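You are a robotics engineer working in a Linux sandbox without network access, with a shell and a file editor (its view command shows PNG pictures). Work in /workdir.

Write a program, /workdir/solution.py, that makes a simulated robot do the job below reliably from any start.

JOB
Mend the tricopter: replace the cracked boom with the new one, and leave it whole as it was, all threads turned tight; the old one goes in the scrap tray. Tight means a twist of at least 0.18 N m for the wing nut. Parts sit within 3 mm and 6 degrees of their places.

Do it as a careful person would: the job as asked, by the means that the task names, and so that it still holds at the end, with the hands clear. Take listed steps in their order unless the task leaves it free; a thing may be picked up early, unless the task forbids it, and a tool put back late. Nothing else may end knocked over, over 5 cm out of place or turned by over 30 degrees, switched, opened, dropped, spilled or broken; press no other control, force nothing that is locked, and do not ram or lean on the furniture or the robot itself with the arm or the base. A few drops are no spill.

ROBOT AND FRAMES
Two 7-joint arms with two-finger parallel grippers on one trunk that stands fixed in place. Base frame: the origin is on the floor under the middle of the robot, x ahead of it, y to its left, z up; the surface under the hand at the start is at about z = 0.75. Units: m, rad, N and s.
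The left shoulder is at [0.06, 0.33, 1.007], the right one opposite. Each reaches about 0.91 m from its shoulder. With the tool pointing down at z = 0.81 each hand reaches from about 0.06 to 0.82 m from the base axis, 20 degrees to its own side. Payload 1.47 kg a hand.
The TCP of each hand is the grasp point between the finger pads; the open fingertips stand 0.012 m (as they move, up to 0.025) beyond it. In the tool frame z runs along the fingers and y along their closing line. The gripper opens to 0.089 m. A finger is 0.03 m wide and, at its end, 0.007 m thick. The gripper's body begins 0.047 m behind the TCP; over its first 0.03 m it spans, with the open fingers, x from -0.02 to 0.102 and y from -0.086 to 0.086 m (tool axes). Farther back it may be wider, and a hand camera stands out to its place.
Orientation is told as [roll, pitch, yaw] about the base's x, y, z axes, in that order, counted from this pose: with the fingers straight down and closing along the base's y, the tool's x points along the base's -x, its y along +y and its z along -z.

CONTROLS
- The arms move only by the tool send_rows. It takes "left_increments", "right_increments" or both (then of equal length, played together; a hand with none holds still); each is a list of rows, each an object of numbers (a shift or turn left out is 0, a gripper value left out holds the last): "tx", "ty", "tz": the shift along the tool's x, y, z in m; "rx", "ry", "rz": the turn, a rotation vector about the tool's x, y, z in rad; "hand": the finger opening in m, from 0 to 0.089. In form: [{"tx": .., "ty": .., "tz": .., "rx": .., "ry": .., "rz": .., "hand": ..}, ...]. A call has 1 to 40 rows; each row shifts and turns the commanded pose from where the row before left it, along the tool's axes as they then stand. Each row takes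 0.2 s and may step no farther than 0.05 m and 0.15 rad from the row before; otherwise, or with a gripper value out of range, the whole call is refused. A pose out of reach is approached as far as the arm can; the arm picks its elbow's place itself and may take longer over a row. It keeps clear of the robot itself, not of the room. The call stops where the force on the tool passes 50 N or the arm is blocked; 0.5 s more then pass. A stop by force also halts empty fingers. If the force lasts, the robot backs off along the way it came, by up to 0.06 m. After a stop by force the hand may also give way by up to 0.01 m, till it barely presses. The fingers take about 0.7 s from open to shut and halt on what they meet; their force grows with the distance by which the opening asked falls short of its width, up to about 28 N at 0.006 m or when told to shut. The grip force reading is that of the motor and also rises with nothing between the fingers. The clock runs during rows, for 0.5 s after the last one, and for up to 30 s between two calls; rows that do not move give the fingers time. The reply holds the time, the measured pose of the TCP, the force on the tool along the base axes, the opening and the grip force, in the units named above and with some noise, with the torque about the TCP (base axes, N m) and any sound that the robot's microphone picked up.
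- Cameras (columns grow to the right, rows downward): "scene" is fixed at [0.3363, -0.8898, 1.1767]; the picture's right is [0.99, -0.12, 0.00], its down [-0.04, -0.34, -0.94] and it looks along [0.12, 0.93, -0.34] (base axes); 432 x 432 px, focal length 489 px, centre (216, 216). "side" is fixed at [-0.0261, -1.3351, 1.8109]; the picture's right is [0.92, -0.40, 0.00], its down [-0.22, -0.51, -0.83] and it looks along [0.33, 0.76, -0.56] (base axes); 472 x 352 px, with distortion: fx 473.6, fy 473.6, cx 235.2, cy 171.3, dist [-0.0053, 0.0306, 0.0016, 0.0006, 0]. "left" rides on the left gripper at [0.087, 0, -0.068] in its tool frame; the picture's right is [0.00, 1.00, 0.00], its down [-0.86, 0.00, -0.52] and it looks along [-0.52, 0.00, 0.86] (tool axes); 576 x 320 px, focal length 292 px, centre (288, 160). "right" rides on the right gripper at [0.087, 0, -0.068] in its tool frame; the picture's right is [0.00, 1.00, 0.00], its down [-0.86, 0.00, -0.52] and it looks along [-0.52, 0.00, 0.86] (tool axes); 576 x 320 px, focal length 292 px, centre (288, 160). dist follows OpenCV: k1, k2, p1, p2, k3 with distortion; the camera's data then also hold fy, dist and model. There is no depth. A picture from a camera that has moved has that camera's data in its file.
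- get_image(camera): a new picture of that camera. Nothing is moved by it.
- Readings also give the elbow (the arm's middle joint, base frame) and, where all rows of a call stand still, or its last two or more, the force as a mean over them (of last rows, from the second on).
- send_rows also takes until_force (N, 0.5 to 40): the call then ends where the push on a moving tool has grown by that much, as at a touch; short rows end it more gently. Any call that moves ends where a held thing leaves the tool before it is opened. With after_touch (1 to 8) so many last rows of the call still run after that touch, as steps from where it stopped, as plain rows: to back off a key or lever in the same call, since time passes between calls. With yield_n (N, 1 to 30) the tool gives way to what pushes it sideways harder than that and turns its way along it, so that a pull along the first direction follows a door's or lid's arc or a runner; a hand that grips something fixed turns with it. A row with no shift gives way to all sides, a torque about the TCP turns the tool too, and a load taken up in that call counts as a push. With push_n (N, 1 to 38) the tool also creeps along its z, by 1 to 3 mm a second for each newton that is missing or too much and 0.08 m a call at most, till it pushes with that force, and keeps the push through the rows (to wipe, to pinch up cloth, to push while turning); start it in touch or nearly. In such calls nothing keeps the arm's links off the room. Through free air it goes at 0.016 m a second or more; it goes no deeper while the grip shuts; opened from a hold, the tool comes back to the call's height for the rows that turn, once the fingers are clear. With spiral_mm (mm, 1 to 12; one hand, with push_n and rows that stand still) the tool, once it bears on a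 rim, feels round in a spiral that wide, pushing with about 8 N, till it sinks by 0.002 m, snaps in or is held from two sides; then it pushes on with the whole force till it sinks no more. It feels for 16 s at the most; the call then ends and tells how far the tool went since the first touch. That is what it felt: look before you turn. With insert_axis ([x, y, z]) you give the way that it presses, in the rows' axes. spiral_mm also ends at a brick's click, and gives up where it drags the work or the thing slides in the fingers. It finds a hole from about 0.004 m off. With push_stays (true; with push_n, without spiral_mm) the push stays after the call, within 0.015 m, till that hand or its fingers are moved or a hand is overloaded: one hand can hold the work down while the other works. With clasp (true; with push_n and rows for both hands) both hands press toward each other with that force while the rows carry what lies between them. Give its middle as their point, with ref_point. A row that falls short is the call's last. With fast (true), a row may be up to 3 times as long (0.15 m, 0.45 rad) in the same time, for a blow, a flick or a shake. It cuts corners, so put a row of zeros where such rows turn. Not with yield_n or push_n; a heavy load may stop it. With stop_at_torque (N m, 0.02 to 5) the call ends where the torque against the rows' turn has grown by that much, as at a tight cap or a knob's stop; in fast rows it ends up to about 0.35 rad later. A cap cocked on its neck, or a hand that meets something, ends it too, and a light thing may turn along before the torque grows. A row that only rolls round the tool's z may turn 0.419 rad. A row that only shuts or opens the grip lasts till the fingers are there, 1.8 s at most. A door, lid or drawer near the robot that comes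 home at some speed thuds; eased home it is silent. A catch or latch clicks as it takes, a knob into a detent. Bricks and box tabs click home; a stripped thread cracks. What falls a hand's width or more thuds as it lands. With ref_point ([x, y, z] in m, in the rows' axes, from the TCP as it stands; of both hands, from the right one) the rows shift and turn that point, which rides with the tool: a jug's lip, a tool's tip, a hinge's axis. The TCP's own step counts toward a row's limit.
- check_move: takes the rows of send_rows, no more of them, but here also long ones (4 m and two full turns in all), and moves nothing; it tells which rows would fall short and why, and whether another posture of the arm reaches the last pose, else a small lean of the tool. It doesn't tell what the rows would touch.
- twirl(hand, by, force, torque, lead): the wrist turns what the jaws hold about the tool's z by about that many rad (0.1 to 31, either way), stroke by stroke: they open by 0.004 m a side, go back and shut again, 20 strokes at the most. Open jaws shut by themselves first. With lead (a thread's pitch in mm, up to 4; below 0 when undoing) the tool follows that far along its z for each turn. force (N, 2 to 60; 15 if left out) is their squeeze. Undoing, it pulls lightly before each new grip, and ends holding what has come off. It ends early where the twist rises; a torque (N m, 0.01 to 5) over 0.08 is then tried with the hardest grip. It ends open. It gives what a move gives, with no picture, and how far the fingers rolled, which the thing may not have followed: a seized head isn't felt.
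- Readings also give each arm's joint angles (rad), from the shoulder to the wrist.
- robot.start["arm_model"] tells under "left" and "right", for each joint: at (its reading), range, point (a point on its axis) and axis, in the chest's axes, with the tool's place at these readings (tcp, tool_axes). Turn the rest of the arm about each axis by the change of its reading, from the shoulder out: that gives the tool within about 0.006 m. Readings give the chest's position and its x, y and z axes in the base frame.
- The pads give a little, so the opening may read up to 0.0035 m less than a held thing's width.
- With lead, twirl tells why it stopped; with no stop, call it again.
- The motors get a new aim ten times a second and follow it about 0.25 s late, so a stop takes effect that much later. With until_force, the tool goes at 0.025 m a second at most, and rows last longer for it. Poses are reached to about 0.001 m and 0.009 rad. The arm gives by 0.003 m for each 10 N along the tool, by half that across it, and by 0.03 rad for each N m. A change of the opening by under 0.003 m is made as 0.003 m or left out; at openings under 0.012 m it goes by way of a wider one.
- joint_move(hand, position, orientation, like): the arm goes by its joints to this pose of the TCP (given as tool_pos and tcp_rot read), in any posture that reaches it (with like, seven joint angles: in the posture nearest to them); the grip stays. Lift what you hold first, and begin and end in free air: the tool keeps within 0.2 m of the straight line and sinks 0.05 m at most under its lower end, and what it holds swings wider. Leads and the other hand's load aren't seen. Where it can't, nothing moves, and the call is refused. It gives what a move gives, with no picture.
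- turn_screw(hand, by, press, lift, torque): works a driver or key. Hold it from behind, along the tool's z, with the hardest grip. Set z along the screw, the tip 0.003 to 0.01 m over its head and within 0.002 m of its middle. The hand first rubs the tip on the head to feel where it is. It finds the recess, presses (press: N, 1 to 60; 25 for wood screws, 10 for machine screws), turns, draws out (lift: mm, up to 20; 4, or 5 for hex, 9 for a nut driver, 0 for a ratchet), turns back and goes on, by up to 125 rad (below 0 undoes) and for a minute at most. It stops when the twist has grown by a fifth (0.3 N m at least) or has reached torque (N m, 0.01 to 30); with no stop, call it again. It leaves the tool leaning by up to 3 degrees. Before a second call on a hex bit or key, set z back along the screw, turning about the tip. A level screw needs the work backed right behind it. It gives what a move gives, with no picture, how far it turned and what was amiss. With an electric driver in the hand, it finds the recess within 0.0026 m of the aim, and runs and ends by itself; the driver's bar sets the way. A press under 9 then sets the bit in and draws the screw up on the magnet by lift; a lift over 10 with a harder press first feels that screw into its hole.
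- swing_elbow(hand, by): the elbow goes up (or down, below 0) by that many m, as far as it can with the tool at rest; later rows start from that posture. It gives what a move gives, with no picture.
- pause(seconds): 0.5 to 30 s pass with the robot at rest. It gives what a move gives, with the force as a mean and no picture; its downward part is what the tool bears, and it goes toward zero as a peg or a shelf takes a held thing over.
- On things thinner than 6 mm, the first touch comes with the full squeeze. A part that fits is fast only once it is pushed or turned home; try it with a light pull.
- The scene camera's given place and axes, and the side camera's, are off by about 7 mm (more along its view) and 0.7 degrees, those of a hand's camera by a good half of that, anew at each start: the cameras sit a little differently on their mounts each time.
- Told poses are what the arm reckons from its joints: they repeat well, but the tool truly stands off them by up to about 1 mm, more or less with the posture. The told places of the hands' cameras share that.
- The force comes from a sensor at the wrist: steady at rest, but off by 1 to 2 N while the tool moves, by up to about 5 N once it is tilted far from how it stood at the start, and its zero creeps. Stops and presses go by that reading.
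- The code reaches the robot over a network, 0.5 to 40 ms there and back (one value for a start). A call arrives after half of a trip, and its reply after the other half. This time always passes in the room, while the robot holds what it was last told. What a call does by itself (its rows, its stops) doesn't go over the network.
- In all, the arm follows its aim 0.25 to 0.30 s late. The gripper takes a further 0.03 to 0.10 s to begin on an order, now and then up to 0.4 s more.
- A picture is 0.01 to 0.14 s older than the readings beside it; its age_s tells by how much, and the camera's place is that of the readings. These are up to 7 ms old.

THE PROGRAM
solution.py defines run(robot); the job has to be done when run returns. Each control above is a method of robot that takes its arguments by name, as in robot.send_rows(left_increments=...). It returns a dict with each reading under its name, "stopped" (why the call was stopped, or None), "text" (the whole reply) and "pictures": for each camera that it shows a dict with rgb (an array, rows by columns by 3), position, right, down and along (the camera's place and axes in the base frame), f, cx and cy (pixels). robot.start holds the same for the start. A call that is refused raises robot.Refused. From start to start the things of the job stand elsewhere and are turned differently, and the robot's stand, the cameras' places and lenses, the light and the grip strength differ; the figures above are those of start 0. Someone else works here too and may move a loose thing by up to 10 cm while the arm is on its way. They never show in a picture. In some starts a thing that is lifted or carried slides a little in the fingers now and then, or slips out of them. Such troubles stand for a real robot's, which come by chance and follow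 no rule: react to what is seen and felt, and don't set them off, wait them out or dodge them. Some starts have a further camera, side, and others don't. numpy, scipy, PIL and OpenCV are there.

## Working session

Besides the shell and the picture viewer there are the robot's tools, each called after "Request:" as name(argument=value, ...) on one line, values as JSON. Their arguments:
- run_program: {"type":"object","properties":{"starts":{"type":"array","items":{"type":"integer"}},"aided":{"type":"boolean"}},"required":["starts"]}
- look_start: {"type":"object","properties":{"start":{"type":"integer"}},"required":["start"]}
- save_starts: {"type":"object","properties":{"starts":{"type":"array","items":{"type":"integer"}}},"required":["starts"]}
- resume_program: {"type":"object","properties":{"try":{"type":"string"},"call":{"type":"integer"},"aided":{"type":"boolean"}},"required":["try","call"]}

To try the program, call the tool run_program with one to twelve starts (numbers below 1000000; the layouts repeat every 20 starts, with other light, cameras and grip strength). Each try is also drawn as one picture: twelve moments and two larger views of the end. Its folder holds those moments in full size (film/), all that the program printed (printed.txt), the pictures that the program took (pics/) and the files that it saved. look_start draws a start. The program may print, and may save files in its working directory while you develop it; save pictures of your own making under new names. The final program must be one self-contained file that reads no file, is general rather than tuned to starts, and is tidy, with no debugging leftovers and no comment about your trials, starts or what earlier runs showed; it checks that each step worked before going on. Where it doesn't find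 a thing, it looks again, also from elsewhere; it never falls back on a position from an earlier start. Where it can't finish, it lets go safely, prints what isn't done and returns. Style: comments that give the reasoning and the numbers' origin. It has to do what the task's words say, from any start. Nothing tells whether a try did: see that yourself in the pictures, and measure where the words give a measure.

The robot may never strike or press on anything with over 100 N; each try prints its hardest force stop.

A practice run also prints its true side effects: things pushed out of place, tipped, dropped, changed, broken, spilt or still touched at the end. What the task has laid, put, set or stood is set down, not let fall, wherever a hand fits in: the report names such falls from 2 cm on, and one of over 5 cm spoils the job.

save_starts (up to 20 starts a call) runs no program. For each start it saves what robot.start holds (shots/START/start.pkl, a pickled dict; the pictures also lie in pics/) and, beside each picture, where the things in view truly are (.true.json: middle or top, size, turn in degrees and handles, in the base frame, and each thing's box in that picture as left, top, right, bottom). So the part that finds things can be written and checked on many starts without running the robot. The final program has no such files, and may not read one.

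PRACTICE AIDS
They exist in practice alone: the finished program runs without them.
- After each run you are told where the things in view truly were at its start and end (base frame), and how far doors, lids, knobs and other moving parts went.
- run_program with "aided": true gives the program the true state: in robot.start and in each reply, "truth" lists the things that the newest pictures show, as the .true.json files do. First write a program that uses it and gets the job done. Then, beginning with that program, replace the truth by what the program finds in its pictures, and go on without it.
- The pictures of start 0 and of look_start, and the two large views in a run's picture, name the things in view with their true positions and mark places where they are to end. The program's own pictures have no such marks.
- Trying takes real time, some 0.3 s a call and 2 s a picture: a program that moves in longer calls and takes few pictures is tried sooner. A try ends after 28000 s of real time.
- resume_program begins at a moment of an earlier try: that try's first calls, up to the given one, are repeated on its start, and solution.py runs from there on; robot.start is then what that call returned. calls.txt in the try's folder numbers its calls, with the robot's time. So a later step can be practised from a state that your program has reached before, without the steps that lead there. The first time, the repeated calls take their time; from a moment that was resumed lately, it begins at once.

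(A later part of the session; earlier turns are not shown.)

View /workdir/v/end.png

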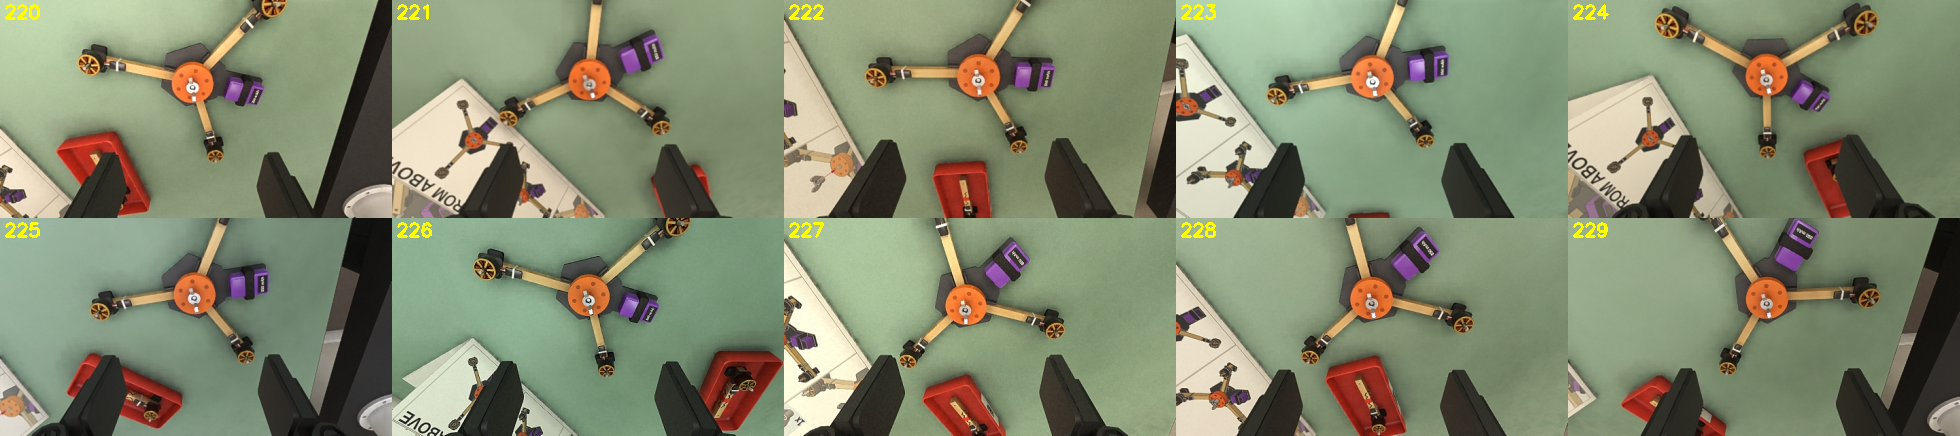

